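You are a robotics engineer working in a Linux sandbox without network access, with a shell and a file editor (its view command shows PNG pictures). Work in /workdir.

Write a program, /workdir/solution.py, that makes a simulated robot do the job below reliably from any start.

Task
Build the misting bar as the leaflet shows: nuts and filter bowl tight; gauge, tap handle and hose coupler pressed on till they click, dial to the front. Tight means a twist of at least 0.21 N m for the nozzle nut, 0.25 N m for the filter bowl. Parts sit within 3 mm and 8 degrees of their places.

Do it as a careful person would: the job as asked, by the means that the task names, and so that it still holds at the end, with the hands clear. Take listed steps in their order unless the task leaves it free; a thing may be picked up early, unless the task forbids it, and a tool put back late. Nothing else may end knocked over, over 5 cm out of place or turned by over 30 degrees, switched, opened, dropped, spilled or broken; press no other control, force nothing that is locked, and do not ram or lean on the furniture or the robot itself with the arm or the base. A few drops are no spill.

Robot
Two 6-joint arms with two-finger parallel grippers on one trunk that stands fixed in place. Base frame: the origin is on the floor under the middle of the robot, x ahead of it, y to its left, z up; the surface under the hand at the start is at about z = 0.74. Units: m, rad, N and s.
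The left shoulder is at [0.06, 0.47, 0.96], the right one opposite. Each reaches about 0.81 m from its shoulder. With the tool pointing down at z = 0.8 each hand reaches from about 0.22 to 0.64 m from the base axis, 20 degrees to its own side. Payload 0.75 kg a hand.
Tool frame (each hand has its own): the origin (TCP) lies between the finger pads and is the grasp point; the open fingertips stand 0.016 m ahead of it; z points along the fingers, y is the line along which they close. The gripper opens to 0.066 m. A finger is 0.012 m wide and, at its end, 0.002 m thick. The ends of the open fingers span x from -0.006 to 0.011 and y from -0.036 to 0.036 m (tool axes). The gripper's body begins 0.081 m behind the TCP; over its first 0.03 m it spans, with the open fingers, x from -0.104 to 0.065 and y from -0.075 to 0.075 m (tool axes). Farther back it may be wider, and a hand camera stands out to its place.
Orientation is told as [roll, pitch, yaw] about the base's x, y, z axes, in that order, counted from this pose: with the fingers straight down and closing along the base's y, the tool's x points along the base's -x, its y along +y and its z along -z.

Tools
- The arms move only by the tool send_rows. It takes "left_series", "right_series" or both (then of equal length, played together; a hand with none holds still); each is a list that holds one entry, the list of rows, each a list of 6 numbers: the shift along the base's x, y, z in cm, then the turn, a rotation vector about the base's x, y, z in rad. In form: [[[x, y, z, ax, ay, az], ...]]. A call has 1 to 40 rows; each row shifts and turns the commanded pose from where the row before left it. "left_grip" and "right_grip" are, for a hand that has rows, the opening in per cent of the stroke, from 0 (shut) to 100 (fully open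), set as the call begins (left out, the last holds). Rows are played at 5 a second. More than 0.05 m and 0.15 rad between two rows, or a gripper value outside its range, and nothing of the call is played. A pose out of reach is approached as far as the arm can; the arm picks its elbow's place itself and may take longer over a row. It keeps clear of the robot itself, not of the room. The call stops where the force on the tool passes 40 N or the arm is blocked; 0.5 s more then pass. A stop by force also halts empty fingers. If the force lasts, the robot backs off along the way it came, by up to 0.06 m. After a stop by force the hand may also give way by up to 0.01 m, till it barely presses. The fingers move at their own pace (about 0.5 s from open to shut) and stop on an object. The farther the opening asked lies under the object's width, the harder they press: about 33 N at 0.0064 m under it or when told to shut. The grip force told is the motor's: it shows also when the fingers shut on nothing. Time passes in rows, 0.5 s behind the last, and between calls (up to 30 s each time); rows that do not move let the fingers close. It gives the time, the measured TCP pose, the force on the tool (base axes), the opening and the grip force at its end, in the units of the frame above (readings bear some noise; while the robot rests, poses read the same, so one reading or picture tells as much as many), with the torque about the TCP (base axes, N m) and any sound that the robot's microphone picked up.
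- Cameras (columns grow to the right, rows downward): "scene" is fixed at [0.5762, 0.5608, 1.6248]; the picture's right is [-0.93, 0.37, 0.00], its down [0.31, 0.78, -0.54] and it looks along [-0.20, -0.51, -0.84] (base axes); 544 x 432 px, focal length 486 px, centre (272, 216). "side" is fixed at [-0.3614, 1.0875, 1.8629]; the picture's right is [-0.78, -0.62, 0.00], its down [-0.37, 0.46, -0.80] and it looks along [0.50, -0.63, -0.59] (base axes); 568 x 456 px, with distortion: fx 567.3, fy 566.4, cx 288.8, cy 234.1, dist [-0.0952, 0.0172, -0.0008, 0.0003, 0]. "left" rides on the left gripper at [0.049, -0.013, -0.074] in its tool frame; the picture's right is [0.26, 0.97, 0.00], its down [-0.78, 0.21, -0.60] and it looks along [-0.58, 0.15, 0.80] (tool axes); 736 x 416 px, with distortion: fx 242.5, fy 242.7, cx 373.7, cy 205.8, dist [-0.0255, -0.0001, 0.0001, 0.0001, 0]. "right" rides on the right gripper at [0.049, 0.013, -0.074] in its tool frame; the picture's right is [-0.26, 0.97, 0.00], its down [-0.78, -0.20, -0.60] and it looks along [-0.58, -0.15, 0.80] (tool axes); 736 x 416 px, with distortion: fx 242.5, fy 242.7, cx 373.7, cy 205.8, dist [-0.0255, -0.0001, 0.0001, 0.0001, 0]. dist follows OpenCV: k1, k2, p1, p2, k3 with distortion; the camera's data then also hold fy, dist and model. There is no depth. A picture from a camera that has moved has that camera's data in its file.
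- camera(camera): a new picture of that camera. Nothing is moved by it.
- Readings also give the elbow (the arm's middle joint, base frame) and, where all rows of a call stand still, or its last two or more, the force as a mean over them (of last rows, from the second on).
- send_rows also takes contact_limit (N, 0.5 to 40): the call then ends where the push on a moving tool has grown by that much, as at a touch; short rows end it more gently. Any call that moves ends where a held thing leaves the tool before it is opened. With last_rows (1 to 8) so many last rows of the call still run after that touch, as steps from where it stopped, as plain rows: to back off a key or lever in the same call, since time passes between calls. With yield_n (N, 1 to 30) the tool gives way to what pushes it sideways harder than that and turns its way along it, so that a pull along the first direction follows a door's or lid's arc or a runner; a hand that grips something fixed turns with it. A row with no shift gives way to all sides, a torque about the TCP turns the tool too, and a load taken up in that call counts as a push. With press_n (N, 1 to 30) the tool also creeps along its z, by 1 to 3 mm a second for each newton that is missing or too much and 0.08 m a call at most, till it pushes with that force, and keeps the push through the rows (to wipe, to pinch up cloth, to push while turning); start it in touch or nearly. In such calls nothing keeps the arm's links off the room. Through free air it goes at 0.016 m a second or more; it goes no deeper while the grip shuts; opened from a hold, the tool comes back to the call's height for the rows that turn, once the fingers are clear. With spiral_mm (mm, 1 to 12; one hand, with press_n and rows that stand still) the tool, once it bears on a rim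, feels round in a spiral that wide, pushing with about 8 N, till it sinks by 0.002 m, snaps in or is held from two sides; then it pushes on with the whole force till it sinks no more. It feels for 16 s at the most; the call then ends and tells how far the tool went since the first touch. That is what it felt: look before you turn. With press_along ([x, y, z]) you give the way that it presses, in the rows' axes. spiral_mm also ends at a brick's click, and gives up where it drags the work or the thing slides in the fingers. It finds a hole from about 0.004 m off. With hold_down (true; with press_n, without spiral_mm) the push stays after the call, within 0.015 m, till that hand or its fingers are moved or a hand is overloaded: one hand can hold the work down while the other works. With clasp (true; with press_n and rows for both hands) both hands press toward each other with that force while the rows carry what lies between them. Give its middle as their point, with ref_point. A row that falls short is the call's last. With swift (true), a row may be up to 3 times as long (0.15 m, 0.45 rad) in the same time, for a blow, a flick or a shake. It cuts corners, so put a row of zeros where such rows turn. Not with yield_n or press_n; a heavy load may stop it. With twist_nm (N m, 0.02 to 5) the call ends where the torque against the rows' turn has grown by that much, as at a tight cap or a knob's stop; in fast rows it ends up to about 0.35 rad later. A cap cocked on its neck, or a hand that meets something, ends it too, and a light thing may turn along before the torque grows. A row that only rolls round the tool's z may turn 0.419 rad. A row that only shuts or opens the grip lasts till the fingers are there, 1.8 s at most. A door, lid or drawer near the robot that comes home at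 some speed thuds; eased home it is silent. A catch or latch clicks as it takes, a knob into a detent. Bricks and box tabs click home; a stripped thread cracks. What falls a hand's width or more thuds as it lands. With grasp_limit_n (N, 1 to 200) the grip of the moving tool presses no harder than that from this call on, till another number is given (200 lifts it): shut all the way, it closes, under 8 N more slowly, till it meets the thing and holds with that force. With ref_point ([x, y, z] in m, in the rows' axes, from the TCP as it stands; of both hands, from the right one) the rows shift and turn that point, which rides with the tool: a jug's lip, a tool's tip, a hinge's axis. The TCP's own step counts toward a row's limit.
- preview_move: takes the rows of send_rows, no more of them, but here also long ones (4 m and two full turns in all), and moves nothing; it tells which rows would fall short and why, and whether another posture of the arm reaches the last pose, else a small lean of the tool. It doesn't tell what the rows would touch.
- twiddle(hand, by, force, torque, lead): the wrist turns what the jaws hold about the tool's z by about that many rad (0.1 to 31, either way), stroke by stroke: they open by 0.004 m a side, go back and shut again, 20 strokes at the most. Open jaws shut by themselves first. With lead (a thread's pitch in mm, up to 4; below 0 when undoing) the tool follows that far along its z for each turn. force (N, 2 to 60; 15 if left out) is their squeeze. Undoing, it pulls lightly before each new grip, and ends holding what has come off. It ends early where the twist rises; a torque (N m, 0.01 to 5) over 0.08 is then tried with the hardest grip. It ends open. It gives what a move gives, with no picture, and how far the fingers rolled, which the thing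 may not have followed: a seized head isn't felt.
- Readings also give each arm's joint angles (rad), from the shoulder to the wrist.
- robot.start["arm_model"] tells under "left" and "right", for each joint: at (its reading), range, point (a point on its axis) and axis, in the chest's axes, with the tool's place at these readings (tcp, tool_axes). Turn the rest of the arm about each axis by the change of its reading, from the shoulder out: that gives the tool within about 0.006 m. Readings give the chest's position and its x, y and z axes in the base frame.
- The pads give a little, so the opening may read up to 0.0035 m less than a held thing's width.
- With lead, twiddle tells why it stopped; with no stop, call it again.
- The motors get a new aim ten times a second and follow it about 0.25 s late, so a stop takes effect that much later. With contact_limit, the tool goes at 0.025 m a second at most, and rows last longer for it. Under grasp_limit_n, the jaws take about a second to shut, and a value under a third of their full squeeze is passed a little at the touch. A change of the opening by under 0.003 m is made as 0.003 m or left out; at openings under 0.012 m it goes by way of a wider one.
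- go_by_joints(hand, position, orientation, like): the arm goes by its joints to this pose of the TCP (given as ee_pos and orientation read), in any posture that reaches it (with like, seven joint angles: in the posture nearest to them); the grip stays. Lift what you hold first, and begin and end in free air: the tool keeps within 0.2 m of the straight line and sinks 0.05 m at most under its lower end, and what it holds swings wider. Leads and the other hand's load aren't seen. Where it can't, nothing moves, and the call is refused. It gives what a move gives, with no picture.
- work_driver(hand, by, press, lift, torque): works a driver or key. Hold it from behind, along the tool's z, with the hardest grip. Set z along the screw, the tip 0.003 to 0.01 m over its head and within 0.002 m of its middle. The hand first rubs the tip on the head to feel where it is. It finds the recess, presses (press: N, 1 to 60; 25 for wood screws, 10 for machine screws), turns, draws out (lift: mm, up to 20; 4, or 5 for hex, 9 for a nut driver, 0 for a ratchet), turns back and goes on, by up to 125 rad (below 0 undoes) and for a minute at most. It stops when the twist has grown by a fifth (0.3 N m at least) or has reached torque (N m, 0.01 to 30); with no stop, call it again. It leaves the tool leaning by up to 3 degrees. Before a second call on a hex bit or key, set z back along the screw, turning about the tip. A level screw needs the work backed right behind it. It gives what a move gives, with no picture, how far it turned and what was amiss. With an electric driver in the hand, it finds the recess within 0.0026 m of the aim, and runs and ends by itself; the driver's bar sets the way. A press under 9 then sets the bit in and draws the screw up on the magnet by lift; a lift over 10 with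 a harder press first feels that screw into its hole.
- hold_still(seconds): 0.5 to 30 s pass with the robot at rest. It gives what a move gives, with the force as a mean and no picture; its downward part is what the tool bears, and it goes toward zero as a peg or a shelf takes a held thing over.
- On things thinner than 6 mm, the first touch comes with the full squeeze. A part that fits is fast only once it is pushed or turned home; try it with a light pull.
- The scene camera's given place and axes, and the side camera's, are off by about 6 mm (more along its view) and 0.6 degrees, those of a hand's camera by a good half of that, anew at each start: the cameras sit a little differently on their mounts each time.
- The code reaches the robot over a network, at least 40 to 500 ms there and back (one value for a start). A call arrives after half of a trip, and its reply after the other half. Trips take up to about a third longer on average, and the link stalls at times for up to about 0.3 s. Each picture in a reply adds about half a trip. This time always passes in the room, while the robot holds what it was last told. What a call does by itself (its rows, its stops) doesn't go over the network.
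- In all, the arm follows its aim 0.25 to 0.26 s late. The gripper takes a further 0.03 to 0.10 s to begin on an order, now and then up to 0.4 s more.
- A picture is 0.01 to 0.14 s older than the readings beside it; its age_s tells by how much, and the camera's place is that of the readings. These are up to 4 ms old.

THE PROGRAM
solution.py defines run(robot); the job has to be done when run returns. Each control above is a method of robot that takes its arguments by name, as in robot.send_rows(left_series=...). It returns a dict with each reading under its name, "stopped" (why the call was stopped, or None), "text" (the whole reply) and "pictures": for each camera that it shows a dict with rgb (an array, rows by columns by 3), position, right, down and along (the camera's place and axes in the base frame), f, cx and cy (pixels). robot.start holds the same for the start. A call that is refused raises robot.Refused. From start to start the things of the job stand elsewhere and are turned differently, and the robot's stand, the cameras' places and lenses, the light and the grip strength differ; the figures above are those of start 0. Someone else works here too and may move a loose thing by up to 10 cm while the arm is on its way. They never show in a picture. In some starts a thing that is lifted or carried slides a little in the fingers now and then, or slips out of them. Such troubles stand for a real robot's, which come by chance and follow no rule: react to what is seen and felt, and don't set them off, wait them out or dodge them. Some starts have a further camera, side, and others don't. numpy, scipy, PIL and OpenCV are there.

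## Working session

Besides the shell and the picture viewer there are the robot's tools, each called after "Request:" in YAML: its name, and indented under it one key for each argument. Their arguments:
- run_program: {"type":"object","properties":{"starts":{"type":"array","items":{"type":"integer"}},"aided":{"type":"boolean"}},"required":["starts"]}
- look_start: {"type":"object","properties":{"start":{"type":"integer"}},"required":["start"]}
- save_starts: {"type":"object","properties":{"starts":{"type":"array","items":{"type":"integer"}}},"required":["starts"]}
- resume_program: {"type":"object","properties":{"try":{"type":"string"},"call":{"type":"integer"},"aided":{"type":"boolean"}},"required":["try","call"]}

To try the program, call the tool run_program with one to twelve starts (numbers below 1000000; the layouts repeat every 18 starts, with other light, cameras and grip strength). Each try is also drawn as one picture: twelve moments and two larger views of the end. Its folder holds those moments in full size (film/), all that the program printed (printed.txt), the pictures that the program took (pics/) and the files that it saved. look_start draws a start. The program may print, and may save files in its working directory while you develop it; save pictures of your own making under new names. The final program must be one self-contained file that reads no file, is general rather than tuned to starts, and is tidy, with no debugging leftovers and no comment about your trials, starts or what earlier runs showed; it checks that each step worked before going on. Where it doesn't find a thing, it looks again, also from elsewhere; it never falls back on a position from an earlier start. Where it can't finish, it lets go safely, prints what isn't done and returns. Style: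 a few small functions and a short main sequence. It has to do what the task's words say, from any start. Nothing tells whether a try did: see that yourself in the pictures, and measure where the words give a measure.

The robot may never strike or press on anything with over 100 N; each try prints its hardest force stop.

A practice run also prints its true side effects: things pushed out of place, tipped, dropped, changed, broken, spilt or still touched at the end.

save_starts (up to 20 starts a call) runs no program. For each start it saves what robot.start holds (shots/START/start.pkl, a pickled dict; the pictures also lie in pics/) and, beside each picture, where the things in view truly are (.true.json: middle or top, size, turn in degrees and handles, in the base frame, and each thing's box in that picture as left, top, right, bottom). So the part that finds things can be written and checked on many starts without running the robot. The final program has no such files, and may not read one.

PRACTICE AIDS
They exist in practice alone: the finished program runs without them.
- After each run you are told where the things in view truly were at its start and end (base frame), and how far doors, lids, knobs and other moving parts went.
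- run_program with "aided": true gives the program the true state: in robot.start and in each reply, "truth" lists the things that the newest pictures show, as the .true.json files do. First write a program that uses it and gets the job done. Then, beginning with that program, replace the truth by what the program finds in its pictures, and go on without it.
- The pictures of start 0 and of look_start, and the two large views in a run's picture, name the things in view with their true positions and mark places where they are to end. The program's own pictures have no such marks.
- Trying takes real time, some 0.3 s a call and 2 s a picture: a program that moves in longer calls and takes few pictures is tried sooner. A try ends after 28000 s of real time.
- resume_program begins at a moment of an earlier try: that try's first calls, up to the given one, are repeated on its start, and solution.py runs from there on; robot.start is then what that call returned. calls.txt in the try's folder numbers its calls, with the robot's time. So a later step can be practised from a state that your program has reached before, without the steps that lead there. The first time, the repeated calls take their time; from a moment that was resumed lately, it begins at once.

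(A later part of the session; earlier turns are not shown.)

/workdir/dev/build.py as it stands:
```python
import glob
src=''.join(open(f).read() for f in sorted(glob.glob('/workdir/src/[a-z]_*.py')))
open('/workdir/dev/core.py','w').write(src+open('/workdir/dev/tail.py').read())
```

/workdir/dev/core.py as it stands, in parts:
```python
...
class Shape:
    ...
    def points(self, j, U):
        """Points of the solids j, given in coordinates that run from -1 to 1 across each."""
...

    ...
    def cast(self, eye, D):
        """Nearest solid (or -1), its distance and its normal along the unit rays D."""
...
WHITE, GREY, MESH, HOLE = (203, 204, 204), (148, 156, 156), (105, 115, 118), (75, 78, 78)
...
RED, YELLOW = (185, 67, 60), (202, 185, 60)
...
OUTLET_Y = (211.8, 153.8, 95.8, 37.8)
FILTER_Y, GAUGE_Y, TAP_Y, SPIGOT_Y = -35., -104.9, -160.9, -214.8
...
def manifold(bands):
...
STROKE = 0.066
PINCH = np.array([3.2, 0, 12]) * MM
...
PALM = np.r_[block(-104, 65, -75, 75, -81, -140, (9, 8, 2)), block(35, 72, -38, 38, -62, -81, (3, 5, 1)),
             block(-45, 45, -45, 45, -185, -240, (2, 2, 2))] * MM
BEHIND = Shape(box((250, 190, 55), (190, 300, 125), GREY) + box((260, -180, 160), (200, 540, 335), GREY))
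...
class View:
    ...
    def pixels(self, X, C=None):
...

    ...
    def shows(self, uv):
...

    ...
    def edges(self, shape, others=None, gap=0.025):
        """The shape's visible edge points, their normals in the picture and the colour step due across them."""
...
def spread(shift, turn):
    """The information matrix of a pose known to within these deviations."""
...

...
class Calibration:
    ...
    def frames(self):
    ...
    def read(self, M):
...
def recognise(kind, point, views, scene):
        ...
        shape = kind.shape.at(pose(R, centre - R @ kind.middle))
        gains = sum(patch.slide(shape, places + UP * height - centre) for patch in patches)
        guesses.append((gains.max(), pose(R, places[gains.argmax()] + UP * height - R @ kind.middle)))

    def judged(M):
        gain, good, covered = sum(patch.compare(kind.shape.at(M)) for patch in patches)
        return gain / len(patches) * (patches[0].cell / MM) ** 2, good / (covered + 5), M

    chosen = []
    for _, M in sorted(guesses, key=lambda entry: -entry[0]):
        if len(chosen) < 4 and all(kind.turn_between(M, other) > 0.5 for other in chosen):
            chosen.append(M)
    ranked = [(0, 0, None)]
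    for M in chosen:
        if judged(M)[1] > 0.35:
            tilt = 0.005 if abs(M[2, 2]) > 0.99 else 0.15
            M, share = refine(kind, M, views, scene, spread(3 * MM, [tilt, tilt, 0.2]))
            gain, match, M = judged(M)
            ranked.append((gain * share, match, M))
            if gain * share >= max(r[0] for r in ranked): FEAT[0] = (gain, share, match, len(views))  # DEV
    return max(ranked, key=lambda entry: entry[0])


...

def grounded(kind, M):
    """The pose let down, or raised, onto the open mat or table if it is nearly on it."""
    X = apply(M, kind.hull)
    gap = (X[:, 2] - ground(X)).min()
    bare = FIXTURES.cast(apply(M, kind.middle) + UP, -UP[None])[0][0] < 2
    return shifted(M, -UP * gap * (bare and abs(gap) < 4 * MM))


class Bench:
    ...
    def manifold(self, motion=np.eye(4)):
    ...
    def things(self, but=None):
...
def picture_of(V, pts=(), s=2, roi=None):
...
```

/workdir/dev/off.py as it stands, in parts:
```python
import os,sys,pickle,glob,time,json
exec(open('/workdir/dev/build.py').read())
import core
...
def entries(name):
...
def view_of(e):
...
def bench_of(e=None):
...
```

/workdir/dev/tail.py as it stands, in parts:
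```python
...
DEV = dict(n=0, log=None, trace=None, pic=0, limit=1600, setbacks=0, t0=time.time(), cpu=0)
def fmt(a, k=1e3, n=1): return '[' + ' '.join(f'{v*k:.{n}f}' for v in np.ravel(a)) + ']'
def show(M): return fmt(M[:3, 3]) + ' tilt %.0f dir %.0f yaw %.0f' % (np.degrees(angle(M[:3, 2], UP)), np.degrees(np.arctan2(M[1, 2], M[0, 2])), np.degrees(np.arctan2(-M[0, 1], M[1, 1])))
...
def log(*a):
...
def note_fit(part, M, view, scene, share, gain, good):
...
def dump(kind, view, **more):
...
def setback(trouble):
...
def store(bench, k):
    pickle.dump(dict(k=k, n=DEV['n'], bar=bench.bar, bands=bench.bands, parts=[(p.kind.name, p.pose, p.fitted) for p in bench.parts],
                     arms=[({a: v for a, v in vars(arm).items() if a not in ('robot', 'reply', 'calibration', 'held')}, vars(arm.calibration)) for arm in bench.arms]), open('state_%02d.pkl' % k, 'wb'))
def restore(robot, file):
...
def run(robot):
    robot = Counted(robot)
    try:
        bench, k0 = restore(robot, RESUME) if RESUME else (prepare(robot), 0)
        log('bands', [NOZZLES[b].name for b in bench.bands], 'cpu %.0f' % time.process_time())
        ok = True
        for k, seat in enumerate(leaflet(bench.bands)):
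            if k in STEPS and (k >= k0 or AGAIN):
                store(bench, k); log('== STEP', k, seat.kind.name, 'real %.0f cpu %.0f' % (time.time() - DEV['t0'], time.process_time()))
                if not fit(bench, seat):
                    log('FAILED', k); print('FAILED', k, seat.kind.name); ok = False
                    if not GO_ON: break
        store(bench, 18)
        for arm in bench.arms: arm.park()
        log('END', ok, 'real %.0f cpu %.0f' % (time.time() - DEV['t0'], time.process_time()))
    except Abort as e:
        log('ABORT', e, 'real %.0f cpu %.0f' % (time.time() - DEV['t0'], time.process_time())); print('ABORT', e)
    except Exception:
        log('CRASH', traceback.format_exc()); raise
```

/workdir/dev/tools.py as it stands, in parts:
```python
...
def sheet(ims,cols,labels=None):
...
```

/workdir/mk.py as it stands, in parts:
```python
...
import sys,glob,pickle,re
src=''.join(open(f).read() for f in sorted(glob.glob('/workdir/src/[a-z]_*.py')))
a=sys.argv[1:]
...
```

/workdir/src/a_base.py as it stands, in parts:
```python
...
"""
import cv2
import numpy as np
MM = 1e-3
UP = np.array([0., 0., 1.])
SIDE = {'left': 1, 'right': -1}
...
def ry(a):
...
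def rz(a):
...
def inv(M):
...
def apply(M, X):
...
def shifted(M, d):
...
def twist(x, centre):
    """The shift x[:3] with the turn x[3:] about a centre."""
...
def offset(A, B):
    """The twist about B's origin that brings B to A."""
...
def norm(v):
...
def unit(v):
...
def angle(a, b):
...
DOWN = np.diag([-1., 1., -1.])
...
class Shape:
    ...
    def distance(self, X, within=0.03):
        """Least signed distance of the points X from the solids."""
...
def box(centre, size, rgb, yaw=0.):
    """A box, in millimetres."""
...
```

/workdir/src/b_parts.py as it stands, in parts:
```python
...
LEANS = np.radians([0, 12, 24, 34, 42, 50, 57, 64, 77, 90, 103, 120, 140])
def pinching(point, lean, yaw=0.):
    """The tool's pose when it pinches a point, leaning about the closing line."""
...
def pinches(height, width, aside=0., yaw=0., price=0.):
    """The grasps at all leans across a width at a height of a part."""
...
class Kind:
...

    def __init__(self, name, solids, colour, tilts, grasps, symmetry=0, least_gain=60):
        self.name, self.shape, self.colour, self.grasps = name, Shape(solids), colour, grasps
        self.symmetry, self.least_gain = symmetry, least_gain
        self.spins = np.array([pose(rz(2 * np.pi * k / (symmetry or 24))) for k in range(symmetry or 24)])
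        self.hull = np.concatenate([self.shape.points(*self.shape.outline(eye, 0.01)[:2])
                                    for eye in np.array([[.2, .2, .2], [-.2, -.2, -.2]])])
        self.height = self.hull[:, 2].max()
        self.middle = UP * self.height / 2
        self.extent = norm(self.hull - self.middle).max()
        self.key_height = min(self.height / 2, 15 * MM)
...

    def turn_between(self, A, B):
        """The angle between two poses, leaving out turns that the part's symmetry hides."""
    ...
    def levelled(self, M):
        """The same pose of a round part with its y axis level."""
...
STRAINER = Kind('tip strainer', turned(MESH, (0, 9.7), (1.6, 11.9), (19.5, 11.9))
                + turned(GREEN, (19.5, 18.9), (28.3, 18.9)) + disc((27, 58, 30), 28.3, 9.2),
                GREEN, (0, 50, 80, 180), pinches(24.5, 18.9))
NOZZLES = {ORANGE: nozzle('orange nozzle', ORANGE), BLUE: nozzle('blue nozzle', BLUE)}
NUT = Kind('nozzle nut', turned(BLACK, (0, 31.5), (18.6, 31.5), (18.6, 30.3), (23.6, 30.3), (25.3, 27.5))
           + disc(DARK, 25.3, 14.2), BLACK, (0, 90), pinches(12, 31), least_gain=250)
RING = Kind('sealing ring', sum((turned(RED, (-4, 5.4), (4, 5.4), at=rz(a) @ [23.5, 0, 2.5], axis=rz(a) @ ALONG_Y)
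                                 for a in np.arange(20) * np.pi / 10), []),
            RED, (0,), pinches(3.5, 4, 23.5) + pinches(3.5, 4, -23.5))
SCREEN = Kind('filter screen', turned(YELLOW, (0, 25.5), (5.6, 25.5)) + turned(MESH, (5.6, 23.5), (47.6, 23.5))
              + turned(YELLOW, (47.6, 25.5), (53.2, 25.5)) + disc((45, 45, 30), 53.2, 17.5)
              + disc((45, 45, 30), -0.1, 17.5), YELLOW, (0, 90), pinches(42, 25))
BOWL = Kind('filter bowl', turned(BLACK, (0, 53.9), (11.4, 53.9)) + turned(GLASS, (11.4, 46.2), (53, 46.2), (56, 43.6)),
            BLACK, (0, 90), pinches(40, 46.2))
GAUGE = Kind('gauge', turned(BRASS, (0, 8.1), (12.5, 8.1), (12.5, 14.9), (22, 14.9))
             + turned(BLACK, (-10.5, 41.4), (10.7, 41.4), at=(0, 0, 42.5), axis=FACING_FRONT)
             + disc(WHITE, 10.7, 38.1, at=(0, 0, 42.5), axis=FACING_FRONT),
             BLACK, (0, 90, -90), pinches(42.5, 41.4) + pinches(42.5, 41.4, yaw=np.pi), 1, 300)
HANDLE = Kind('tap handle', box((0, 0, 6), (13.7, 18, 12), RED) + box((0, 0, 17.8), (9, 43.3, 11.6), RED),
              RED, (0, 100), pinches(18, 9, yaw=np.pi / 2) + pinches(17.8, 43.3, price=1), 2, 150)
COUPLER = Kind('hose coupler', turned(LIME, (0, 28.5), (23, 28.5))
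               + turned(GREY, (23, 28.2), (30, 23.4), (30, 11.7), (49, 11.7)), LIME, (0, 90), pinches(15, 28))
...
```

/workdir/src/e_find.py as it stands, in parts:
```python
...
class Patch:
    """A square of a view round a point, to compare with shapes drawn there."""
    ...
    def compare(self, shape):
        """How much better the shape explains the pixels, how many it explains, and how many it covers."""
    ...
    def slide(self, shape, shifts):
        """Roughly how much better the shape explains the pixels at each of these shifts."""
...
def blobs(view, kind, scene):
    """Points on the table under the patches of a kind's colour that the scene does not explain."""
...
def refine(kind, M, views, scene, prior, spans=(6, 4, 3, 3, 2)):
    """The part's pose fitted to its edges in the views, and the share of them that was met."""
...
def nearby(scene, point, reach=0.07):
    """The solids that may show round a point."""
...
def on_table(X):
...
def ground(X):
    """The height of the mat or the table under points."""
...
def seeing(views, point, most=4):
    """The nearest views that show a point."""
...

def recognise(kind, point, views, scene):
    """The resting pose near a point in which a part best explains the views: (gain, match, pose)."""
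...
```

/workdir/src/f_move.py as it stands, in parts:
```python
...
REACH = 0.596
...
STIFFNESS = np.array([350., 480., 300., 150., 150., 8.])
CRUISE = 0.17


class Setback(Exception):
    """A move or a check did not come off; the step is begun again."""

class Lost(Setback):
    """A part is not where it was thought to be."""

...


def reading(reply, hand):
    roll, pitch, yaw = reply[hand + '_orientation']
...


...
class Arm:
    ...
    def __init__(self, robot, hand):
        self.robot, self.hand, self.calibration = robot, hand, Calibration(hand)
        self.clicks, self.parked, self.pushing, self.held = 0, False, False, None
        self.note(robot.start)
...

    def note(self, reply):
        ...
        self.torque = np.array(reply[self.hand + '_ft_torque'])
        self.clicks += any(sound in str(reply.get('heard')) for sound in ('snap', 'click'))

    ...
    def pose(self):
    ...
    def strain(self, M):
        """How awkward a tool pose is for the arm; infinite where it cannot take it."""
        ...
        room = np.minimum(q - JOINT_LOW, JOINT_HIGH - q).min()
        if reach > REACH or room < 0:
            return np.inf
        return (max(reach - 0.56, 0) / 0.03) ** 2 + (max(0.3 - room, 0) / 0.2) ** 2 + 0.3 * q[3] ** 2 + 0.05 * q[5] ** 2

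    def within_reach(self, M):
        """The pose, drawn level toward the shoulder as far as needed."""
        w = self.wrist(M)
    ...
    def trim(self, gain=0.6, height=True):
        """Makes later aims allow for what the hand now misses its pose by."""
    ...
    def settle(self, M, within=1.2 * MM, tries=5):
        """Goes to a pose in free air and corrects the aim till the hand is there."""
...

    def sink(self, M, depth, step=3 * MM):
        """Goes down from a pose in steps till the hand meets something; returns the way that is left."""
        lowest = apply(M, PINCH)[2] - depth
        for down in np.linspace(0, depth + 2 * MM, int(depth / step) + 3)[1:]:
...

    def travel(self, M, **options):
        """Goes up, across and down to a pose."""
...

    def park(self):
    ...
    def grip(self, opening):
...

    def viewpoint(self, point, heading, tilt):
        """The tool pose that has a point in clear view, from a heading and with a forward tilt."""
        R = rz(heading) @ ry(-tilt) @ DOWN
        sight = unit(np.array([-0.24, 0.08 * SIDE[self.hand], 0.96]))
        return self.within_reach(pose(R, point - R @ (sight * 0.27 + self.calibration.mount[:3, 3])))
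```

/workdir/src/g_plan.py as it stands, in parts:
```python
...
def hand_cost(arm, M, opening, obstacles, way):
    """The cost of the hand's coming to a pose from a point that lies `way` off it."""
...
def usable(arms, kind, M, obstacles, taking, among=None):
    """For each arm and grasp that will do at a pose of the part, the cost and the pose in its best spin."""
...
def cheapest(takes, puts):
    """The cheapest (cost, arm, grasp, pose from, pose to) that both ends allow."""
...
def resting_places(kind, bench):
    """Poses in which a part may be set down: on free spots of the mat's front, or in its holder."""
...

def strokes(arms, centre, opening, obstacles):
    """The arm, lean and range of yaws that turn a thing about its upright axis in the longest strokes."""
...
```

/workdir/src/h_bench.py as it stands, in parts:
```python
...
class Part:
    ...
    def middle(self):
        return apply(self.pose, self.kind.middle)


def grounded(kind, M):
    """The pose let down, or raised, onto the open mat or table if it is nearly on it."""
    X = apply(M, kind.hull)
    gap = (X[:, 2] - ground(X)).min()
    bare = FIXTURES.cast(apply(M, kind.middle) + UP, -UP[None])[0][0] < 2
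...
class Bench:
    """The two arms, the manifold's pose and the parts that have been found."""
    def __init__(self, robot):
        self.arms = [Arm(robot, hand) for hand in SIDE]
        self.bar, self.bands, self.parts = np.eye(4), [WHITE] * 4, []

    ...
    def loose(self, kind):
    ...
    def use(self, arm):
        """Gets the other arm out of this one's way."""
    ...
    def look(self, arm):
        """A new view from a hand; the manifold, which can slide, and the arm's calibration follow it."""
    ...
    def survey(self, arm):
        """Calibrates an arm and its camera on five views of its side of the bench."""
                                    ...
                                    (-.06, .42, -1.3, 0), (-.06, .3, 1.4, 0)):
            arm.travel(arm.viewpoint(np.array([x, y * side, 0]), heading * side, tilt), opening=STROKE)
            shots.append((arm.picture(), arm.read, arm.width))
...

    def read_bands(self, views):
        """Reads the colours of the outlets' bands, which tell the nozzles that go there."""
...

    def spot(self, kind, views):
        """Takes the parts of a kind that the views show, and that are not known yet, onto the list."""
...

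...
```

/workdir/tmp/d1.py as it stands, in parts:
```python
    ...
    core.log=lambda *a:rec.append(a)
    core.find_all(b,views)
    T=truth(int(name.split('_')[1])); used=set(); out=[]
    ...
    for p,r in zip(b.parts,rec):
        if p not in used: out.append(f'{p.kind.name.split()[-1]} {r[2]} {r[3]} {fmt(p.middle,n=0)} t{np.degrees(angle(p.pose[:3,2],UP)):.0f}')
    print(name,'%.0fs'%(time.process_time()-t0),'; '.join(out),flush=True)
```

View /workdir/tmp/a.png

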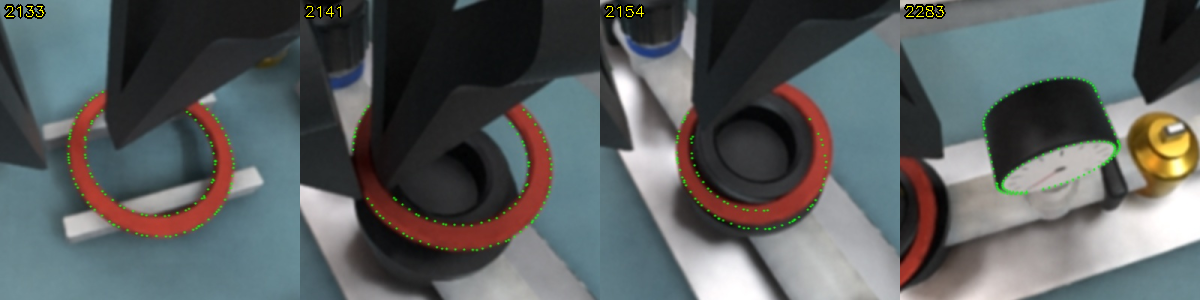

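```bash
cd /workdir; python - <<'E'
def sub(f, old, new, cnt=1):
    s=open(f).read(); assert s.count(old)>=1,(f,old); open(f,'w').write(s.replace(old,new) if cnt==0 else s.replace(old,new,cnt))
def cut(f, a, b, new):
    s=open(f).read(); i=s.index(a); j=s.index(b,i) if b else len(s); open(f,'w').write(s[:i]+new+s[j:])
# parts
f='src/b_parts.py'
sub(f,"grasps, symmetry=0, least_gain=60):","grasps, symmetry=0):")
sub(f,"        self.symmetry, self.least_gain = symmetry, least_gain\n","        self.symmetry = symmetry\n")
sub(f,"pinches(12, 31), least_gain=250)","pinches(12, 31))")
sub(f,"yaw=np.pi), 1, 300)","yaw=np.pi), 1)")
sub(f,"price=1), 2, 150)","price=1), 2)")
sub(f,"box((0, 0, 6), (13.7, 18, 12), RED)","box((0, 0, 6), (12.8, 18, 12), RED)")
sub(f,"RED, (0, 100), pinches(18","RED, (0, 98), pinches(18")
# find
f='src/e_find.py'
cut(f,"def recognise",None,'''def resting_poses(kind, point, patches):
    """The few poses of rest near a point that suit the patches' colours best, the upright one among them."""
    steps = np.linspace(-0.7, 0.7, 21) * kind.extent
    places = point + np.stack(np.meshgrid(steps, steps, [0, 3.5 * MM, 8 * MM]), -1).reshape(-1, 3)
    places[:, 2] += ground(places) - point[2]
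    guesses = []
    for R, height in kind.rests:
        centre = np.r_[point[:2], height]
        shape = kind.shape.at(pose(R, centre - R @ kind.middle))
        gains = sum(patch.slide(shape, places + UP * height - centre) for patch in patches)
        guesses.append((gains.max(), pose(R, places[gains.argmax()] + UP * height - R @ kind.middle)))
    guesses.sort(key=lambda guess: -guess[0])
    chosen = [next(M for _, M in guesses if M[2, 2] > 0.99)]
    for _, M in guesses:
        if len(chosen) < 5 and all(kind.turn_between(M, other) > 0.5 for other in chosen):
            chosen.append(M)
    return chosen


def recognise(kind, point, views, scene):
    """The poses near a point in which the views show a part of this kind, each as (merit, kind, pose)."""
    scene, views, found = nearby(scene, point), seeing(views, point), []
    patches = [Patch(v, point, 1.7 * kind.extent, scene) for v in views]

    def colours(M):
        gain, good, covered = sum(patch.compare(kind.shape.at(M)) for patch in patches)
        return gain / len(patches) * (patches[0].cell / MM) ** 2, good / (covered + 5)

    for M in resting_poses(kind, point, patches) if views else []:
        if colours(M)[1] > 0.4:
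            tilt = 0.005 if abs(M[2, 2]) > 0.99 else 0.15
            M, share = refine(kind, M, views, scene, spread(3 * MM, [tilt, tilt, 0.2]))
            gain, match = colours(M)
            if share > 0.42 and match > 0.55 and gain > 80 and on_table(M[:3, 3]):
                found.append((gain * share, kind, M))
    return found


def detect(kind, views, scene):
    """The parts of a kind that the views may show on the table, each as (merit, kind, pose)."""
    found, tried = [], []
    for _, point in sorted((blob for v in views for blob in blobs(v, kind, scene)), key=lambda blob: -blob[0]):
        if all(norm((point - other)[:2]) > 0.6 * kind.extent for other in tried):
            here = recognise(kind, point, views, scene)
            found += here
            tried += [point] + [apply(M, kind.middle) for _, _, M in here]
    return found
''')
# move
f='src/f_move.py'
cut(f,"class Lost","def reading","")
sub(f,"CRUISE = 0.17\n","CRUISE = 0.17\nTRUNK_FRONT, TRUNK_TOP = 0.165, 1.0\n")
sub(f,"self.clicks, self.parked, self.pushing, self.held = 0, False, False, None","self.clicked, self.parked, self.pushing, self.taken_at = False, False, False, None")
sub(f,"        self.clicks += any(","        self.clicked |= any(")
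sub(f,'''        if reach > REACH or room < 0:
            return np.inf
''','''        if reach > REACH or room < 0:
            return np.inf
        body = apply(inv(self.calibration.frames()[0]) @ M, PALM)
        if ((body[:, 0] < TRUNK_FRONT) & (body[:, 2] < TRUNK_TOP)).any():
            return np.inf
''')
sub(f,'''                break

    def sink''','''                break
        if norm(d[:3]) > 7 * MM:
            self.bias = np.zeros(6)
            raise Setback(f'the {self.hand} hand does not get to its place')

    def sink''')
sub(f,'''    def travel(self''','''    def rise(self, height):
        self.move(self.within_reach(shifted(self.pose, UP * height)), rest=1)

    def travel(self''')
cut(f,"    def viewpoint",None,'''    def viewpoint(self, point, heading, tilt):
        """The tool pose that has a point in clear view, from a heading and with a forward tilt."""
        R = rz(heading * SIDE[self.hand]) @ ry(-tilt) @ DOWN
        sight = unit(np.array([-0.24, 0.08 * SIDE[self.hand], 0.96]))
        return self.within_reach(pose(R, point - R @ (sight * 0.27 + self.calibration.mount[:3, 3])))
''')
# plan
f='src/g_plan.py'
sub(f,'''def strokes(''','''def handiest(arms, poses, opening, obstacles):
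    """The arm and the pose, of (price, pose) pairs, in which a hand best comes down on something."""
    options = [(price + hand_cost(arm, P, opening, obstacles, 0.03 * UP) + 0.3 * arm.parked, arm, P)
               for arm in arms for price, P in poses]
    cost, arm, P = min(options, key=lambda option: option[0])
    if cost == np.inf:
        raise Setback('no hand gets at the part')
    return arm, P


def strokes(''')
# bench
f='src/h_bench.py'
sub(f,"self.bar, self.bands, self.parts = np.eye(4), [WHITE] * 4, []","self.bar, self.bands, self.parts, self.in_doubt = np.eye(4), [WHITE] * 4, [], None")
sub(f,"y * side, 0]), heading * side, tilt)","y * side, 0]), heading, tilt)")
cut(f,"    def spot(",None,'''    def spot(self, kinds, views):
        """Takes the parts of these kinds that the views show, and that are not known yet, onto the list."""
        scene = self.scene()
        found = [entry for kind in kinds for entry in detect(kind, views, scene)]
        for merit, kind, M in sorted(found, key=lambda entry: -entry[0]):
            if not any(part.overlaps(kind, M) for part in self.parts):
                self.parts.append(Part(kind, grounded(kind, M)))
                log('found', kind.name, round(merit), show(self.parts[-1].pose))  # DEV

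    def inspect(self, place):
        """Two views of a place on the bench, from different sides."""
        arm, views = self.arms[int(place[1] < 0)], []
        self.use(arm)
        for heading in -0.7, 0.5:
            poses = [arm.viewpoint(place, heading, tilt) for tilt in (0.05, -0.2, 0.3)]
            arm.travel(next((M for M in poses if arm.strain(M) < np.inf), poses[0]), opening=STROKE)
            views.append(self.look(arm))
        return views

    def search(self, kind, near):
        """Looks all over the table, from a place outward, till a loose part of a kind shows."""
        places = [np.array([x, y, 0]) for y in (0.4, 0.14, -0.14, -0.4) for x in (-0.14, 0.06)]
        for place in sorted(places, key=lambda place: norm(place - near)):
            self.spot([kind], self.inspect(place))
            if self.loose(kind):
                return
        raise Setback(f'no {kind.name} is to be seen')

    def check(self, part, views, prior, spans=(8, 6, 4, 3, 2)):
        """Fits a part's pose to the views; returns it, and the share of its edges that shows if its colours do."""
        scene = nearby(self.scene(part), part.middle)
        M, share = refine(part.kind, part.pose, views, scene, prior, spans)
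        gain, good, covered = sum(Patch(v, apply(M, part.kind.middle), 1.2 * part.kind.extent, scene)
                                  .compare(part.kind.shape.at(M)) for v in views)
        note_fit(part, M, views[-1], scene, share, gain / (covered + 5), good / (covered + 5))  # DEV
        return M, share * (share > 0.25 and good > 0.35 * covered and gain > -0.08 * covered)
''')
sub(f,'''        return apply(self.pose, self.kind.middle)
''','''        return apply(self.pose, self.kind.middle)

    def overlaps(self, kind, M):
        """Whether a part of some kind at a pose would take up this one's room."""
        core = apply(M, (kind.hull + kind.middle) / 2)
        return norm(core.mean(0) - self.middle) < 0.012 or self.kind.shape.at(self.pose).distance(core) < 0
''')
E
cat > src/i_job.py <<'E'


# ---------------------------------------------------------------- handling parts

class Seat:
    """Where a part belongs on the manifold and what makes it fast. Heights are those of its foot (mm): where it
    can first touch, where it is let go, where it then rests and where it ends."""

    def __init__(self, kind, y, heights, fasten=None, play=1):
        self.kind, self.y, self.fasten, self.play, self.part = kind, y * MM, fasten, play, None
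        self.mouth, self.release, self.rest, self.home = np.array(heights) * MM

    def at(self, bench, height):
        return bench.bar @ pose(p=(0, self.y, height))


def take(bench, arm, part, grasp):
    """Grips a part after two closer looks at it, and lifts it; returns the tool's pose on it."""
    kind, P = part.kind, part.pose @ grasp.G
    turns = [0.03, 0.03, 0.15] if kind.symmetry or abs(part.pose[2, 2]) < 0.95 else [0.02, 0.02, 1e-3]
    bench.use(arm)
    arm.travel(shifted(P, -0.045 * P[:3, 2]), opening=grasp.opening)
    for back in 0.02, 0.008:
        M, shown = bench.check(part, [bench.look(arm)], spread([3 * MM, 3 * MM, 0.5 * MM], turns))
        if not shown or norm(apply(M, kind.middle) - part.middle) > 8 * MM:
            raise Setback(f'the {kind.name} is not where it was seen')
        part.pose = grounded(kind, M)
        P = part.pose @ grasp.G
        arm.settle(shifted(P, -back * P[:3, 2]), tries=3)
    arm.move(P, rest=1)
    arm.grip(0)
    if not max(grasp.width - 5 * MM, 1.5 * MM) < arm.width < grasp.width + 7 * MM:
        raise Setback(f'the {kind.name} was missed')
    arm.taken_at, G = arm.pose, inv(part.pose) @ arm.pose
    arm.move(shifted(arm.pose, UP * 0.012), arm.within_reach(shifted(arm.pose, UP * 0.035)))
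    return G


def in_hand(bench, arm, part, G):
    """Looks at the held part; returns the tool's pose on it."""
    part.pose = arm.pose @ inv(G)
    view, axes = bench.look(arm), np.kron(np.eye(2), arm.pose[:3, :3])
    tool = view.C @ inv(arm.calibration.mount)
    part.pose = tool @ inv(G)
    slid = axes @ spread([3 * MM, 0.7 * MM, 3 * MM], [0.02, 0.2, 0.03]) @ axes.T
    firm = axes @ spread([1.5 * MM, 0.7 * MM, 1.5 * MM], 0.012) @ axes.T
    M, shown = bench.check(part, [view], slid, (14, 9, 6, 4, 3, 2))
    if part.kind.turn_between(M, part.pose) < 0.07 and norm(apply(M, part.kind.middle) - part.middle) < 3 * MM:
        M, shown = bench.check(part, [view], firm)
    if not shown:
        raise Setback(f'the {part.kind.name} does not show in the hand as it was taken')
    log('   in hand', fmt(offset(inv(inv(M) @ tool), inv(G))))  # DEV
    return inv(M) @ tool


def let_go(arm, part, G, opening):
    part.pose, arm.taken_at = arm.pose @ inv(G), None
    arm.grip(opening)
    arm.rise(0.03)


def set_down(bench, arm, part, G, grasp, M):
    """Stands or lays the held part on the mat or in its holder, to take it anew."""
    kind = part.kind
    depth = 0.016 if any(norm(M[:3, 3] - holder[:3, 3]) < MM for holder in kind.holders) else 0.005
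    arm.travel(shifted(M @ G, UP * (depth + 0.012)))
    arm.settle(shifted(M @ G, UP * (depth + 0.008)), tries=2)
    G = in_hand(bench, arm, part, G)
    arm.settle(shifted(M @ G, UP * depth), 0.8 * MM)
    if arm.sink(shifted(M @ G, UP * depth), depth) > 4 * MM:
        raise Setback(f'the {kind.name} does not get down')
    let_go(arm, part, G, grasp.opening)
    seen, shown = bench.check(part, [bench.look(arm)], spread([3 * MM, 3 * MM, 1 * MM], 0.04))
    if not shown or kind.turn_between(seen, M) > 0.25:
        raise Setback(f'the {kind.name} did not stay as it was set down')
    part.pose = kind.levelled(grounded(kind, seen))


def insert(bench, arm, part, G, grasp, seat, spin):
    """Lowers the held part into its seat, feeling for the opening, and lets it go."""
    def over(height):
        return seat.at(bench, height) @ spin @ G

    arm.travel(over(seat.mouth + 0.012))
    for attempt in range(9):
        arm.settle(over(seat.mouth + 0.008), tries=2)
        G = in_hand(bench, arm, part, G)
        if arm.strain(over(seat.release)) == np.inf:
            raise Setback(f'the {part.kind.name} has turned in the hand')
        aside = rz(2.4 * attempt) @ [0.5 * MM * np.sqrt(max(attempt - 1, 0)), 0, 0]
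        top = shifted(over(seat.mouth + 3 * MM), aside)
        arm.settle(top, 0.7 * MM)
        left = arm.sink(top, seat.mouth + 3 * MM - seat.release)
        log('   sunk, left', fmt(left))  # DEV
        if left < 3 * MM:
            return let_go(arm, part, G, grasp.opening)
        arm.move(top)
    raise Setback(f'the {part.kind.name} does not go in')


def sighted(bench, seat, part, views, play):
    """Looks for a part about its seat and moves it there if it shows; tells whether it sits within the play."""
    kind, fits = part.kind, []
    prior = spread(np.array([0.7, 0.7, 4]) * MM * play, [0.04 * play, 0.04 * play, 0.15 if kind.symmetry else 1e-3])
    spun = min(kind.spins, key=lambda spin: norm(offset(bench.bar @ spin, part.pose)[3:]))
    last = part.pose
    for height in {seat.rest, seat.home}:
        part.pose = seat.at(bench, height) @ spun
        fits.append((*bench.check(part, views, prior, (8 * play, 6 * play, 4, 3, 2)), part.pose))
    M, shown, _ = max(fits, key=lambda entry: entry[1])
    due = seat.at(bench, np.clip(M[2, 3], seat.home, seat.rest)) @ spun
    d = offset(M, due)
    sits = shown and max(norm(d[:2]) / (2.5 * MM), abs(d[2]) / (3 * MM), kind.turn_between(M, due) / 0.1) < play
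    part.pose, part.fitted = M if shown else last, bool(sits)
    seat.part = part if sits else None
    log('   sighted', '%.2f' % shown, sits, fmt(d), 'z', fmt(M[2, 3]))  # DEV
    return shown


def confirm(bench, seat, part, arm, play=1):
    """Makes sure that a part sits in its seat."""
    sighted(bench, seat, part, [bench.look(arm)], play)
    if not seat.part:
        raise Setback(f'the {part.kind.name} does not sit in its place')


def choose(bench, seat):
    """The loose part and the move that are cheapest, and whether that move ends at the seat."""
    kind, goal, options = seat.kind, seat.at(bench, seat.release), []
    for part in bench.loose(kind):
        obstacles = bench.scene(part) + BEHIND
        takes = usable(bench.arms, kind, part.pose, obstacles, True)
        options.append((part, obstacles, takes, cheapest(takes, usable(None, kind, goal, obstacles, False, takes))))
    part, _, _, move = min(options, key=lambda option: option[3][0])
    if move[0] < 8:
        return part, move, True
    return min((detour(bench, goal, *option) for option in options), key=lambda option: option[1][0])


def detour(bench, goal, part, obstacles, takes, direct):
    """The best first move by way of a resting place, unless the direct one is better."""
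    kind, best = part.kind, (part, direct, True)
    puts = usable(bench.arms, kind, goal, obstacles, False)
    for M in resting_places(kind, bench):
        first = cheapest(takes, usable(None, kind, M, obstacles, False, takes))
        if first[0] + 2 < best[1][0]:
            cost = first[0] + min(cheapest(usable(None, kind, M, obstacles, True, puts), puts)[0], 30) + 2
            best = (part, (cost, *first[1:]), False) if cost < best[1][0] else best
    return best


def bring(bench, seat):
    """Brings a part to its seat, or sets it down so that it can be brought there."""
    if not bench.loose(seat.kind):
        bench.search(seat.kind, np.array([0, np.sign(seat.y), 0]))
    part, move, direct = choose(bench, seat)
    bench.in_doubt = part
    if move[0] == np.inf:
        raise Setback(f'the {part.kind.name} cannot be reached')
    cost, arm, grasp, part.pose, target = move
    log(part.kind.name, 'direct' if direct else 'detour', arm.hand, 'cost %.1f' % cost, 'lean %.0f' % np.degrees(angle(grasp.G[:3, 2], -UP)), 'w', fmt(grasp.width), show(part.pose), '->', show(target))  # DEV
    spin = inv(seat.at(bench, seat.release)) @ target
    grasp.price += 1
    G = take(bench, arm, part, grasp)
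    for either in bench.arms:
        either.clicked = False
    if direct:
        insert(bench, arm, part, G, grasp, seat, spin)
        confirm(bench, seat, part, arm, seat.play)
    else:
        set_down(bench, arm, part, G, grasp, target)
        bench.in_doubt = None
    grasp.price -= 1


# ---------------------------------------------------------------- making parts fast

def tighten(arm, poses, enough):
    """Turns on in small steps till the twist reads enough or the fingers slip; returns the greatest twist."""
    peak = 0
    for M in poses:
        arm.move(M, push=8, rest=2)
        peak = max(peak, arm.torque[2])
        if peak > enough:
            break
    return peak


def screw(bench, seat, tight):
    """Turns a nut or the bowl home in strokes, and on to more than the twist that counts as tight."""
    part, grasp, twist_read = seat.part, seat.kind.grasps[0], 0
    foot, on_seat, height = np.clip(part.pose[2, 3], seat.home, seat.rest), False, apply(grasp.G, PINCH)[2]
    centre = seat.at(bench, foot + height)[:3, 3]
    arm, lean, first, last = strokes(bench.arms, centre, grasp.opening, bench.scene(part) + BEHIND)
    log('screw', arm.hand, 'lean %.0f' % np.degrees(lean), 'yaws %.2f %.2f' % (first, last))  # DEV

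    def at(yaw):
        return pinching(seat.at(bench, foot + height)[:3, 3], lean, yaw)

    def arc(start, end, step=0.12):
        return [at(yaw) for yaw in np.linspace(start, end, int(abs(end - start) / step) + 2)[1:]]

    bench.use(arm)
    arm.travel(shifted(at(first), UP * 0.03), opening=grasp.opening)
    arm.settle(shifted(at(first), UP * 0.012), tries=2)
    for _ in range(int(26 / (first - last)) + 3):
        bench.look(arm)
        arm.settle(at(first), tries=4)
        arm.grip(0)
        arm.move(at(first), push=8)
        if on_seat:
            twist_read = tighten(arm, arc(first, max(last, first - 1.1), 0.08), 1.9 * tight + 0.3 * abs(lean))
        on_seat = not on_seat and not arm.attempt(*arc(first, last), push=8, twist_nm=0.14, rest=2)
        turn = (first - np.arctan2(-arm.pose[0, 1], arm.pose[1, 1]) + 0.3) % (2 * np.pi) - 0.3
        log('   turned %.2f' % turn, on_seat, '%.2f' % twist_read)  # DEV
        foot = max(foot - turn / np.pi * MM, seat.home)
        part.pose = seat.at(bench, foot)
        arm.grip(grasp.opening)
        if twist_read > tight + 0.06:
            break
        arm.move(at(first - turn), *arc(first - turn, first), rest=1)
        arm.trim()
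    arm.rise(0.03)
    confirm(bench, seat, part, arm)
    if twist_read <= tight + 0.06 or part.pose[2, 3] > seat.home + 2.5 * MM:
        raise Setback(f'the {part.kind.name} is not tight')


def tamp(bench, seat):
    """Pushes the ring down round the filter head with the open fingertips, on its high and its low side."""
    part, opening = seat.part, 45 * MM
    centre, slope = seat.at(bench, seat.home + 9 * MM)[:3, 3], part.pose[:2, 2]
    poses = [pinching(centre, lean, yaw) for lean in LEANS[:5] for yaw in np.arange(24) * np.pi / 12]
    arm, P = handiest(bench.arms, [(20 * abs(unit(P[1::-1, 1]) * [1, -1] @ slope), P) for P in poses], opening, BEHIND)
    bench.use(arm)
    arm.travel(shifted(P, UP * 0.026), opening=opening)
    arm.settle(shifted(P, UP * 0.018), 0.7 * MM)
    left = arm.sink(shifted(P, UP * 0.018), 0.018)
    log('   tamped, left', fmt(left))  # DEV
    arm.move(P, push=10, rest=3)
    arm.move(shifted(P, UP * 0.015), shifted(P, UP * 0.045), rest=1)
    confirm(bench, seat, part, arm, seat.play)
    if part.pose[2, 3] > seat.home + 2 * MM or angle(part.pose[:3, 2], UP) > 0.08:
        raise Setback('the ring is not down')


def press(bench, seat):
    """Pushes a part home with the shut fingertips till it clicks."""
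    part, poses = seat.part, []
    if any(arm.clicked for arm in bench.arms):
        return
    for lean in np.r_[LEANS[:6], -LEANS[1:6]]:
        corner = np.array([4.8 * np.clip(lean / 0.2, -1, 1), 0, 4]) * MM
        for yaw in np.arange(12) * np.pi / 6:
            P = pinching(seat.at(bench, seat.rest + part.kind.height)[:3, 3], lean, yaw)
            poses.append((abs(lean), shifted(P, -P[:3, :3] @ corner)))
    arm, P = handiest(bench.arms, poses, 0, bench.scene(part) + BEHIND)
    bench.use(arm)
    arm.travel(shifted(P, UP * 0.02), opening=0)
    arm.settle(shifted(P, UP * 6 * MM))
    arm.sink(shifted(P, UP * 6 * MM), 6 * MM)
    for push in range(10, 50, 5):
        if arm.clicked or arm.force[2] > 33 or not arm.attempt(P, push=push, rest=3):
            break
    arm.move(shifted(P, UP * 0.004), shifted(P, UP * 0.02))
    arm.grip(0.04)
    confirm(bench, seat, part, arm)
    if not arm.clicked:
        raise Setback(f'the {part.kind.name} has not clicked')


# ---------------------------------------------------------------- the job

def free_hand(arm):
    """Puts what the hand still holds back where it was taken, and lifts the hand clear."""
    arm.move(rest=3)
    if arm.taken_at is not None and arm.width > 1.5 * MM:
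        arm.travel(shifted(arm.taken_at, UP * 0.035))
        arm.settle(shifted(arm.taken_at, UP * 0.02))
        arm.sink(shifted(arm.taken_at, UP * 0.02), 0.02)
    arm.taken_at = None
    arm.grip(arm.width + 0.012 * (arm.width > 1.5 * MM))
    arm.rise(0.03)


def recover(bench, seat):
    """Frees the hands after a setback and looks for the part that it concerned: in its seat, else round about."""
    part, place = bench.in_doubt, bench.in_doubt.middle
    for arm in bench.arms:
        if arm.taken_at is not None:
            place = arm.pose[:3, 3] if arm.width < 1.5 * MM or arm.reply['stopped'] else arm.taken_at[:3, 3]
        if not arm.parked:
            free_hand(arm)
    views = bench.inspect(place * [1, 1, 0])
    near_seat = seeing(views, seat.at(bench, seat.rest)[:3, 3])
    if not (near_seat and sighted(bench, seat, part, near_seat, seat.play)):
        seat.part = None
        bench.parts.remove(part)
        bench.spot([part.kind], views)
    bench.in_doubt = seat.part


def fit(bench, seat):
    """Gets a part into its seat and makes it fast; tells whether that came off."""
    for _ in range(12):
        try:
            if bench.in_doubt:
                recover(bench, seat)
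            if not seat.part:
                bring(bench, seat)
            if seat.part:
                if seat.fasten:
                    seat.fasten(bench, seat)
                bench.in_doubt = None
                return True
        except Setback as trouble:
            print(trouble)
            setback(trouble)  # DEV
    return False


def leaflet(bands):
    """The leaflet's steps in their order."""
    return ([Seat(STRAINER, y, (59.4, 40.5, 39.9, 39.9)) for y in OUTLET_Y]
            + [Seat(NOZZLES[band], y, (68.2, 62.6, 62.1, 62.1)) for y, band in zip(OUTLET_Y, bands)]
            + [Seat(NUT, y, (87.2, 55.5, 55.5, 50.8), partial(screw, tight=0.21)) for y in OUTLET_Y]
            + [Seat(RING, FILTER_Y, (62.5, 62.5, 56, 45.7), tamp, play=3),
               Seat(SCREEN, FILTER_Y, (59.2, 46.8, 46.3, 46.3)),
               Seat(BOWL, FILTER_Y, (99.5, 57.5, 57.5, 51.5), partial(screw, tight=0.25)),
               Seat(GAUGE, GAUGE_Y, (54.6, 44, 44, 42.1), press),
               Seat(HANDLE, TAP_Y, (57.1, 50.5, 50.5, 48.7), press),
               Seat(COUPLER, SPIGOT_Y, (62.4, 46, 46, 44.3), press)])


def prepare(robot):
    """Calibrates both arms, reads the bands and finds the loose parts."""
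    bench = Bench(robot)
    views = bench.survey(bench.arms[1]) + bench.survey(bench.arms[0])
    [dump('survey', v, share=v.share) for v in views]  # DEV
    bench.read_bands(views)
    for _ in range(2):
        bench.spot([STRAINER, *NOZZLES.values(), NUT, RING, SCREEN, BOWL, GAUGE, HANDLE, COUPLER], views)
    return bench


def finish(bench):
    for arm in bench.arms:
        if not arm.parked:
            free_hand(arm)
            arm.park()


def run(robot):
    bench = prepare(robot)
    steps = leaflet(bench.bands)
    while steps and fit(bench, steps[0]):
        steps.pop(0)
    finish(bench)
    print('Not done: ' + ', '.join(seat.kind.name for seat in steps) if steps else 'The misting bar is built.')
E
sed -i 's/^import cv2$/from functools import partial\n\nimport cv2/' src/a_base.py
sed -i "s/core.find_all(b,views)/[b.spot(list(KINDS.values()),views) for _ in range(2)]/; s/{r\[2\]} {r\[3\]} /{r[2]} /" tmp/d1.py
sed -i "s/'calibration', 'held')/'calibration')/; s/        for arm in bench.arms: arm.park()/        finish(bench)/" dev/tail.py
export OMP_NUM_THREADS=1; (python tmp/d1.py 022_0 022_1 022_2 022_3 > tmp/o1 2>&1 &) ; sleep 2; python tmp/d1.py 022_5 022_6 022_7 022_8 022_9 > tmp/o2 2>&1; cat tmp/o1 tmp/o2
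```

```text
022_0 58s gauge 658 [-30 -385 35] t0; handle 576 [-112 -310 6] t98; coupler 194 [-115 -380 25] t0
022_1 39s off sealing ring [-3.0 0.0 1.0] t0/0; off filter screen [-3.4 -0.6 0.2] t0/0; gauge 642 [-30 -385 36] t0; handle 596 [-128 -258 6] t95; gauge 143 [-7 -40 32] t0; coupler 121 [-115 -380 25] t0
022_2 42s gauge 375 [-10 -350 11] t91; gauge 316 [-7 -38 32] t0; handle 313 [-115 -290 12] t0; coupler 283 [-134 -376 14] t90
022_3 52s gauge 604 [-30 -385 35] t0; handle 596 [-118 -243 7] t96; coupler 250 [-115 -381 25] t0
022_5 43s gauge 554 [-30 -385 36] t0; coupler 489 [-131 -364 15] t89; handle 324 [-115 -290 12] t0
022_6 45s off tip strainer [4.0 -1.1 6.7] t0/0; gauge 584 [-30 -385 35] t0; handle 429 [-118 -226 7] t96; strainer 171 [-200 266 12] t52; coupler 128 [-115 -380 25] t0; gauge 111 [-8 -41 32] t0
022_7 42s gauge 698 [-71 -366 11] t89; handle 662 [-114 -324 6] t97; coupler 136 [-115 -380 25] t0; gauge 103 [-7 -29 32] t0
022_8 53s MISS tip strainer [-167 308 8] t80; gauge 665 [-30 -385 35] t0; handle 601 [-137 -299 7] t96; gauge 189 [-7 -29 32] t0; coupler 139 [-115 -380 25] t0
022_9 42s off filter bowl [1.8 -0.4 5.3] t0/0; gauge 688 [-67 -395 12] t91; handle 583 [-117 -254 6] t99; coupler 117 [-115 -380 25] t0; gauge 95 [-7 -43 32] t0
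```

```bash
cd /workdir; cat > tmp/ed.py <<'E'
def sub(f, old, new, cnt=1):
    f='/workdir/src/'+f+'.py' if '/' not in f else f
    s=open(f).read(); assert s.count(old)>=1,(f,old); open(f,'w').write(s.replace(old,new) if cnt==0 else s.replace(old,new,cnt))
def cut(f, a, b, new):
    f='/workdir/src/'+f+'.py' if '/' not in f else f
    s=open(f).read(); i=s.index(a); j=s.index(b,i) if b else len(s); open(f,'w').write(s[:i]+new+s[j:])
E
cd tmp; python - <<'E'
from ed import *
cut('e_find','def resting_poses','    guesses = []','''def resting_poses(kind, point, patches, scene):
    """The few poses of rest near a point that suit the patches' colours best, the upright one among them."""
    steps = np.linspace(-0.7, 0.7, 21) * kind.extent
    on_top = point * [1, 1, 0] + np.stack(np.meshgrid(steps, steps, [0]), -1).reshape(-1, 3)
    on_top[:, 2] = np.maximum(5 - scene.cast(point * [1, 1, 0] + 5 * UP, unit(on_top - point * [1, 1, 0] - 5 * UP))[1], ground(on_top))
    places = np.r_[on_top, np.minimum(on_top, [1, 1, 3.5 * MM])]
''')
sub('e_find','resting_poses(kind, point, patches) if','resting_poses(kind, point, patches, scene) if')
sub('h_bench','''            if not any(part.overlaps(kind, M) for part in self.parts):''','''            core = apply(M, (kind.hull + kind.middle) / 2)
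            if self.manifold().distance(core) > -2 * MM and not any(part.covers(core) for part in self.parts):''')
cut('h_bench','    def overlaps','\n\ndef grounded','''    def covers(self, points):
        return norm(points.mean(0) - self.middle) < 0.012 or self.kind.shape.at(self.pose).distance(points) < 0
''')
E
cd ..; export OMP_NUM_THREADS=1; (python tmp/d1.py 022_0 022_1 022_2 022_3 > tmp/o1 2>&1 &) ; sleep 2; python tmp/d1.py 022_5 022_6 022_7 022_8 022_9 > tmp/o2 2>&1; cat tmp/o1 tmp/o2
```

```text
022_0 57s gauge 653 [-30 -385 35] t0; handle 599 [-112 -310 6] t99; coupler 194 [-115 -380 25] t0
022_1 42s off sealing ring [-3.0 0.0 1.0] t0/0; off filter screen [-3.4 -0.6 0.2] t0/0; gauge 636 [-30 -385 36] t0; handle 596 [-128 -258 6] t95; coupler 121 [-115 -380 25] t0
022_2 47s gauge 375 [-10 -350 11] t91; handle 313 [-115 -290 12] t0; coupler 283 [-134 -376 14] t90
022_3 55s gauge 604 [-30 -385 35] t0; handle 596 [-118 -243 7] t96; coupler 250 [-115 -381 25] t0
022_5 42s gauge 554 [-30 -385 36] t0; coupler 489 [-131 -364 15] t89; handle 324 [-115 -290 12] t0
022_6 48s gauge 573 [-30 -385 35] t0; handle 460 [-119 -226 6] t96; coupler 128 [-115 -380 25] t0
022_7 44s gauge 698 [-71 -366 11] t89; handle 662 [-114 -324 6] t97; coupler 136 [-115 -380 25] t0
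022_8 57s MISS tip strainer [-167 308 8] t80; gauge 657 [-30 -385 35] t0; handle 601 [-137 -299 7] t96; coupler 139 [-115 -380 25] t0
022_9 46s gauge 688 [-67 -395 12] t91; handle 583 [-117 -254 6] t99; nut 124 [-6 -45 74] t90; coupler 117 [-115 -380 25] t0
```

```bash
cd /workdir/tmp; python - <<'E'
from ed import *
cut('e_find','    on_top = point','    guesses = []','''    eye = point * [1, 1, 0] + 5 * UP
    floor = point * [1, 1, 0] + np.stack(np.meshgrid(steps, steps, [0]), -1).reshape(-1, 3)
    top = eye[2] - scene.cast(eye, unit(floor - eye))[1]
    floor[:, 2] = np.where(np.abs(top) < 0.025, top, ground(floor))
    places = np.r_[floor, np.minimum(floor, [1, 1, 3.5 * MM])]
''')
E
cd ..; cat > tmp/d6.py <<'E'
import sys; sys.path.insert(0,'/workdir/dev')
from off import *
views=[view_of(e) for e in entries('022_8') if e['what']=='survey']; b=bench_of()
b.spot([STRAINER],views); print([show(p.pose) for p in b.parts])
c=np.array([-167,308,8])*MM; k=STRAINER; sc=b.scene()
for v in views:
    for a,p in blobs(v,k,sc):
        if norm((p-c)[:2])<0.04:
            print(round(a/MM**2),fmt(p)); vs=seeing(views,p); pt=[Patch(v,p,1.7*k.extent,sc) for v in vs]
            for M in resting_poses(k,p,pt,sc):
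                M2,sh=refine(k,M,vs,sc,spread(3*MM,.15)); print('   ',len(vs),show(M),'|',show(M2),sh,sum(q.compare(k.shape.at(M2)) for q in pt))
cv2.imwrite('tmp/a.png',sheet([picture_of(v,[v.edges(b.things(),None,0.015)[0]],4,(*v.pixels(c),40)) for v in seeing(views,c)],3))
E
python tmp/d6.py
```

```text
['[-187.0 392.2 0.0] tilt 0 dir -20 yaw 0', '[-190.0 316.9 0.0] tilt 0 dir -66 yaw 0', '[-93.0 314.8 0.0] tilt 0 dir -168 yaw 0']
351 [-175.9 312.8 14.2]
    2 [-177.1 311.7 -0.1] tilt 0 dir 0 yaw -0 | [-177.6 311.6 0.3] tilt 0 dir 180 yaw -0 0.2926829268292683 [113.7225 265.6984 418.    ]
    2 [-159.0 311.7 3.4] tilt 50 dir 180 yaw 180 | [-159.2 312.4 3.5] tilt 53 dir -179 yaw -179 0.2857142857142857 [190.2591 345.244  473.    ]
    2 [-162.8 323.4 3.4] tilt 50 dir -140 yaw -140 | [-162.7 324.9 4.6] tilt 54 dir -140 yaw -140 0.2261904761904762 [139.945 334.414 474.   ]
    2 [-174.0 329.5 3.4] tilt 50 dir -100 yaw -100 | [-174.3 330.1 3.9] tilt 51 dir -106 yaw -103 0.27848101265822783 [120.3395 304.5897 434.    ]
    2 [-162.8 299.9 3.4] tilt 50 dir 140 yaw 140 | [-165.3 299.6 3.4] tilt 49 dir 137 yaw 138 0.27058823529411763 [120.4412 322.2026 474.    ]
322 [-178.5 312.4 14.2]
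    2 [-176.1 311.3 -0.1] tilt 0 dir 0 yaw -0 | [-175.8 311.6 0.3] tilt 3 dir 179 yaw 0 0.32142857142857145 [127.9347 243.2479 388.    ]
    2 [-158.1 312.4 3.4] tilt 50 dir 180 yaw 180 | [-158.0 312.2 3.8] tilt 52 dir 179 yaw 179 0.26881720430107525 [202.1695 367.4241 488.    ]
    2 [-163.0 324.2 3.4] tilt 50 dir -140 yaw -140 | [-162.9 325.5 4.5] tilt 56 dir -137 yaw -138 0.2261904761904762 [144.8386 340.5911 486.    ]
    2 [-174.2 330.3 3.4] tilt 50 dir -100 yaw -100 | [-174.1 330.5 4.0] tilt 51 dir -106 yaw -103 0.22784810126582278 [120.4352 307.5735 435.    ]
    2 [-187.9 332.9 5.7] tilt 80 dir -60 yaw -60 | [-186.8 332.1 5.4] tilt 80 dir -61 yaw -61 0.23333333333333334 [130.8774 285.4997 453.    ]
```

```bash
cd /workdir/tmp; python - <<'E'
from ed import *
cut('e_find','    guesses.sort(','\n\ndef recognise','''    chosen = []
    for _, M in sorted(guesses, key=lambda guess: -guess[0]):
        alike = [other for other in chosen if abs(M[2, 2] - other[2, 2]) + abs(M[2, 0] - other[2, 0]) < 0.01]
        if len(alike) < 3 and all(kind.turn_between(M, other) > 0.5 for other in alike):
            chosen.append(M)
    return chosen
''')
sub('e_find','"""The few poses of rest near a point that suit the patches\' colours best, the upright one among them."""','"""For each way in which a part can rest, the few poses near a point that suit the patches\' colours best."""')
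E
cd ..; export OMP_NUM_THREADS=1; (python tmp/d1.py 022_0 022_9 > tmp/o1 2>&1 &) ; sleep 2; python tmp/d1.py 022_6 022_8 > tmp/o2 2>&1; sleep 5; cat tmp/o1 tmp/o2; python mk.py dev "range(12,18)" go s=6
```

```text
022_0 64s gauge 653 [-30 -385 35] t0; handle 598 [-112 -310 6] t99; coupler 194 [-115 -380 25] t0
022_9 43s gauge 685 [-67 -395 12] t91; handle 585 [-117 -254 6] t99; coupler 117 [-115 -380 25] t0
022_6 51s gauge 573 [-30 -385 35] t0; handle 453 [-119 -226 6] t96; coupler 126 [-115 -380 25] t0
022_8 57s MISS tip strainer [-167 308 8] t80; gauge 657 [-30 -385 35] t0; handle 595 [-137 -299 7] t96; coupler 139 [-115 -380 25] t0
1646 lines
```

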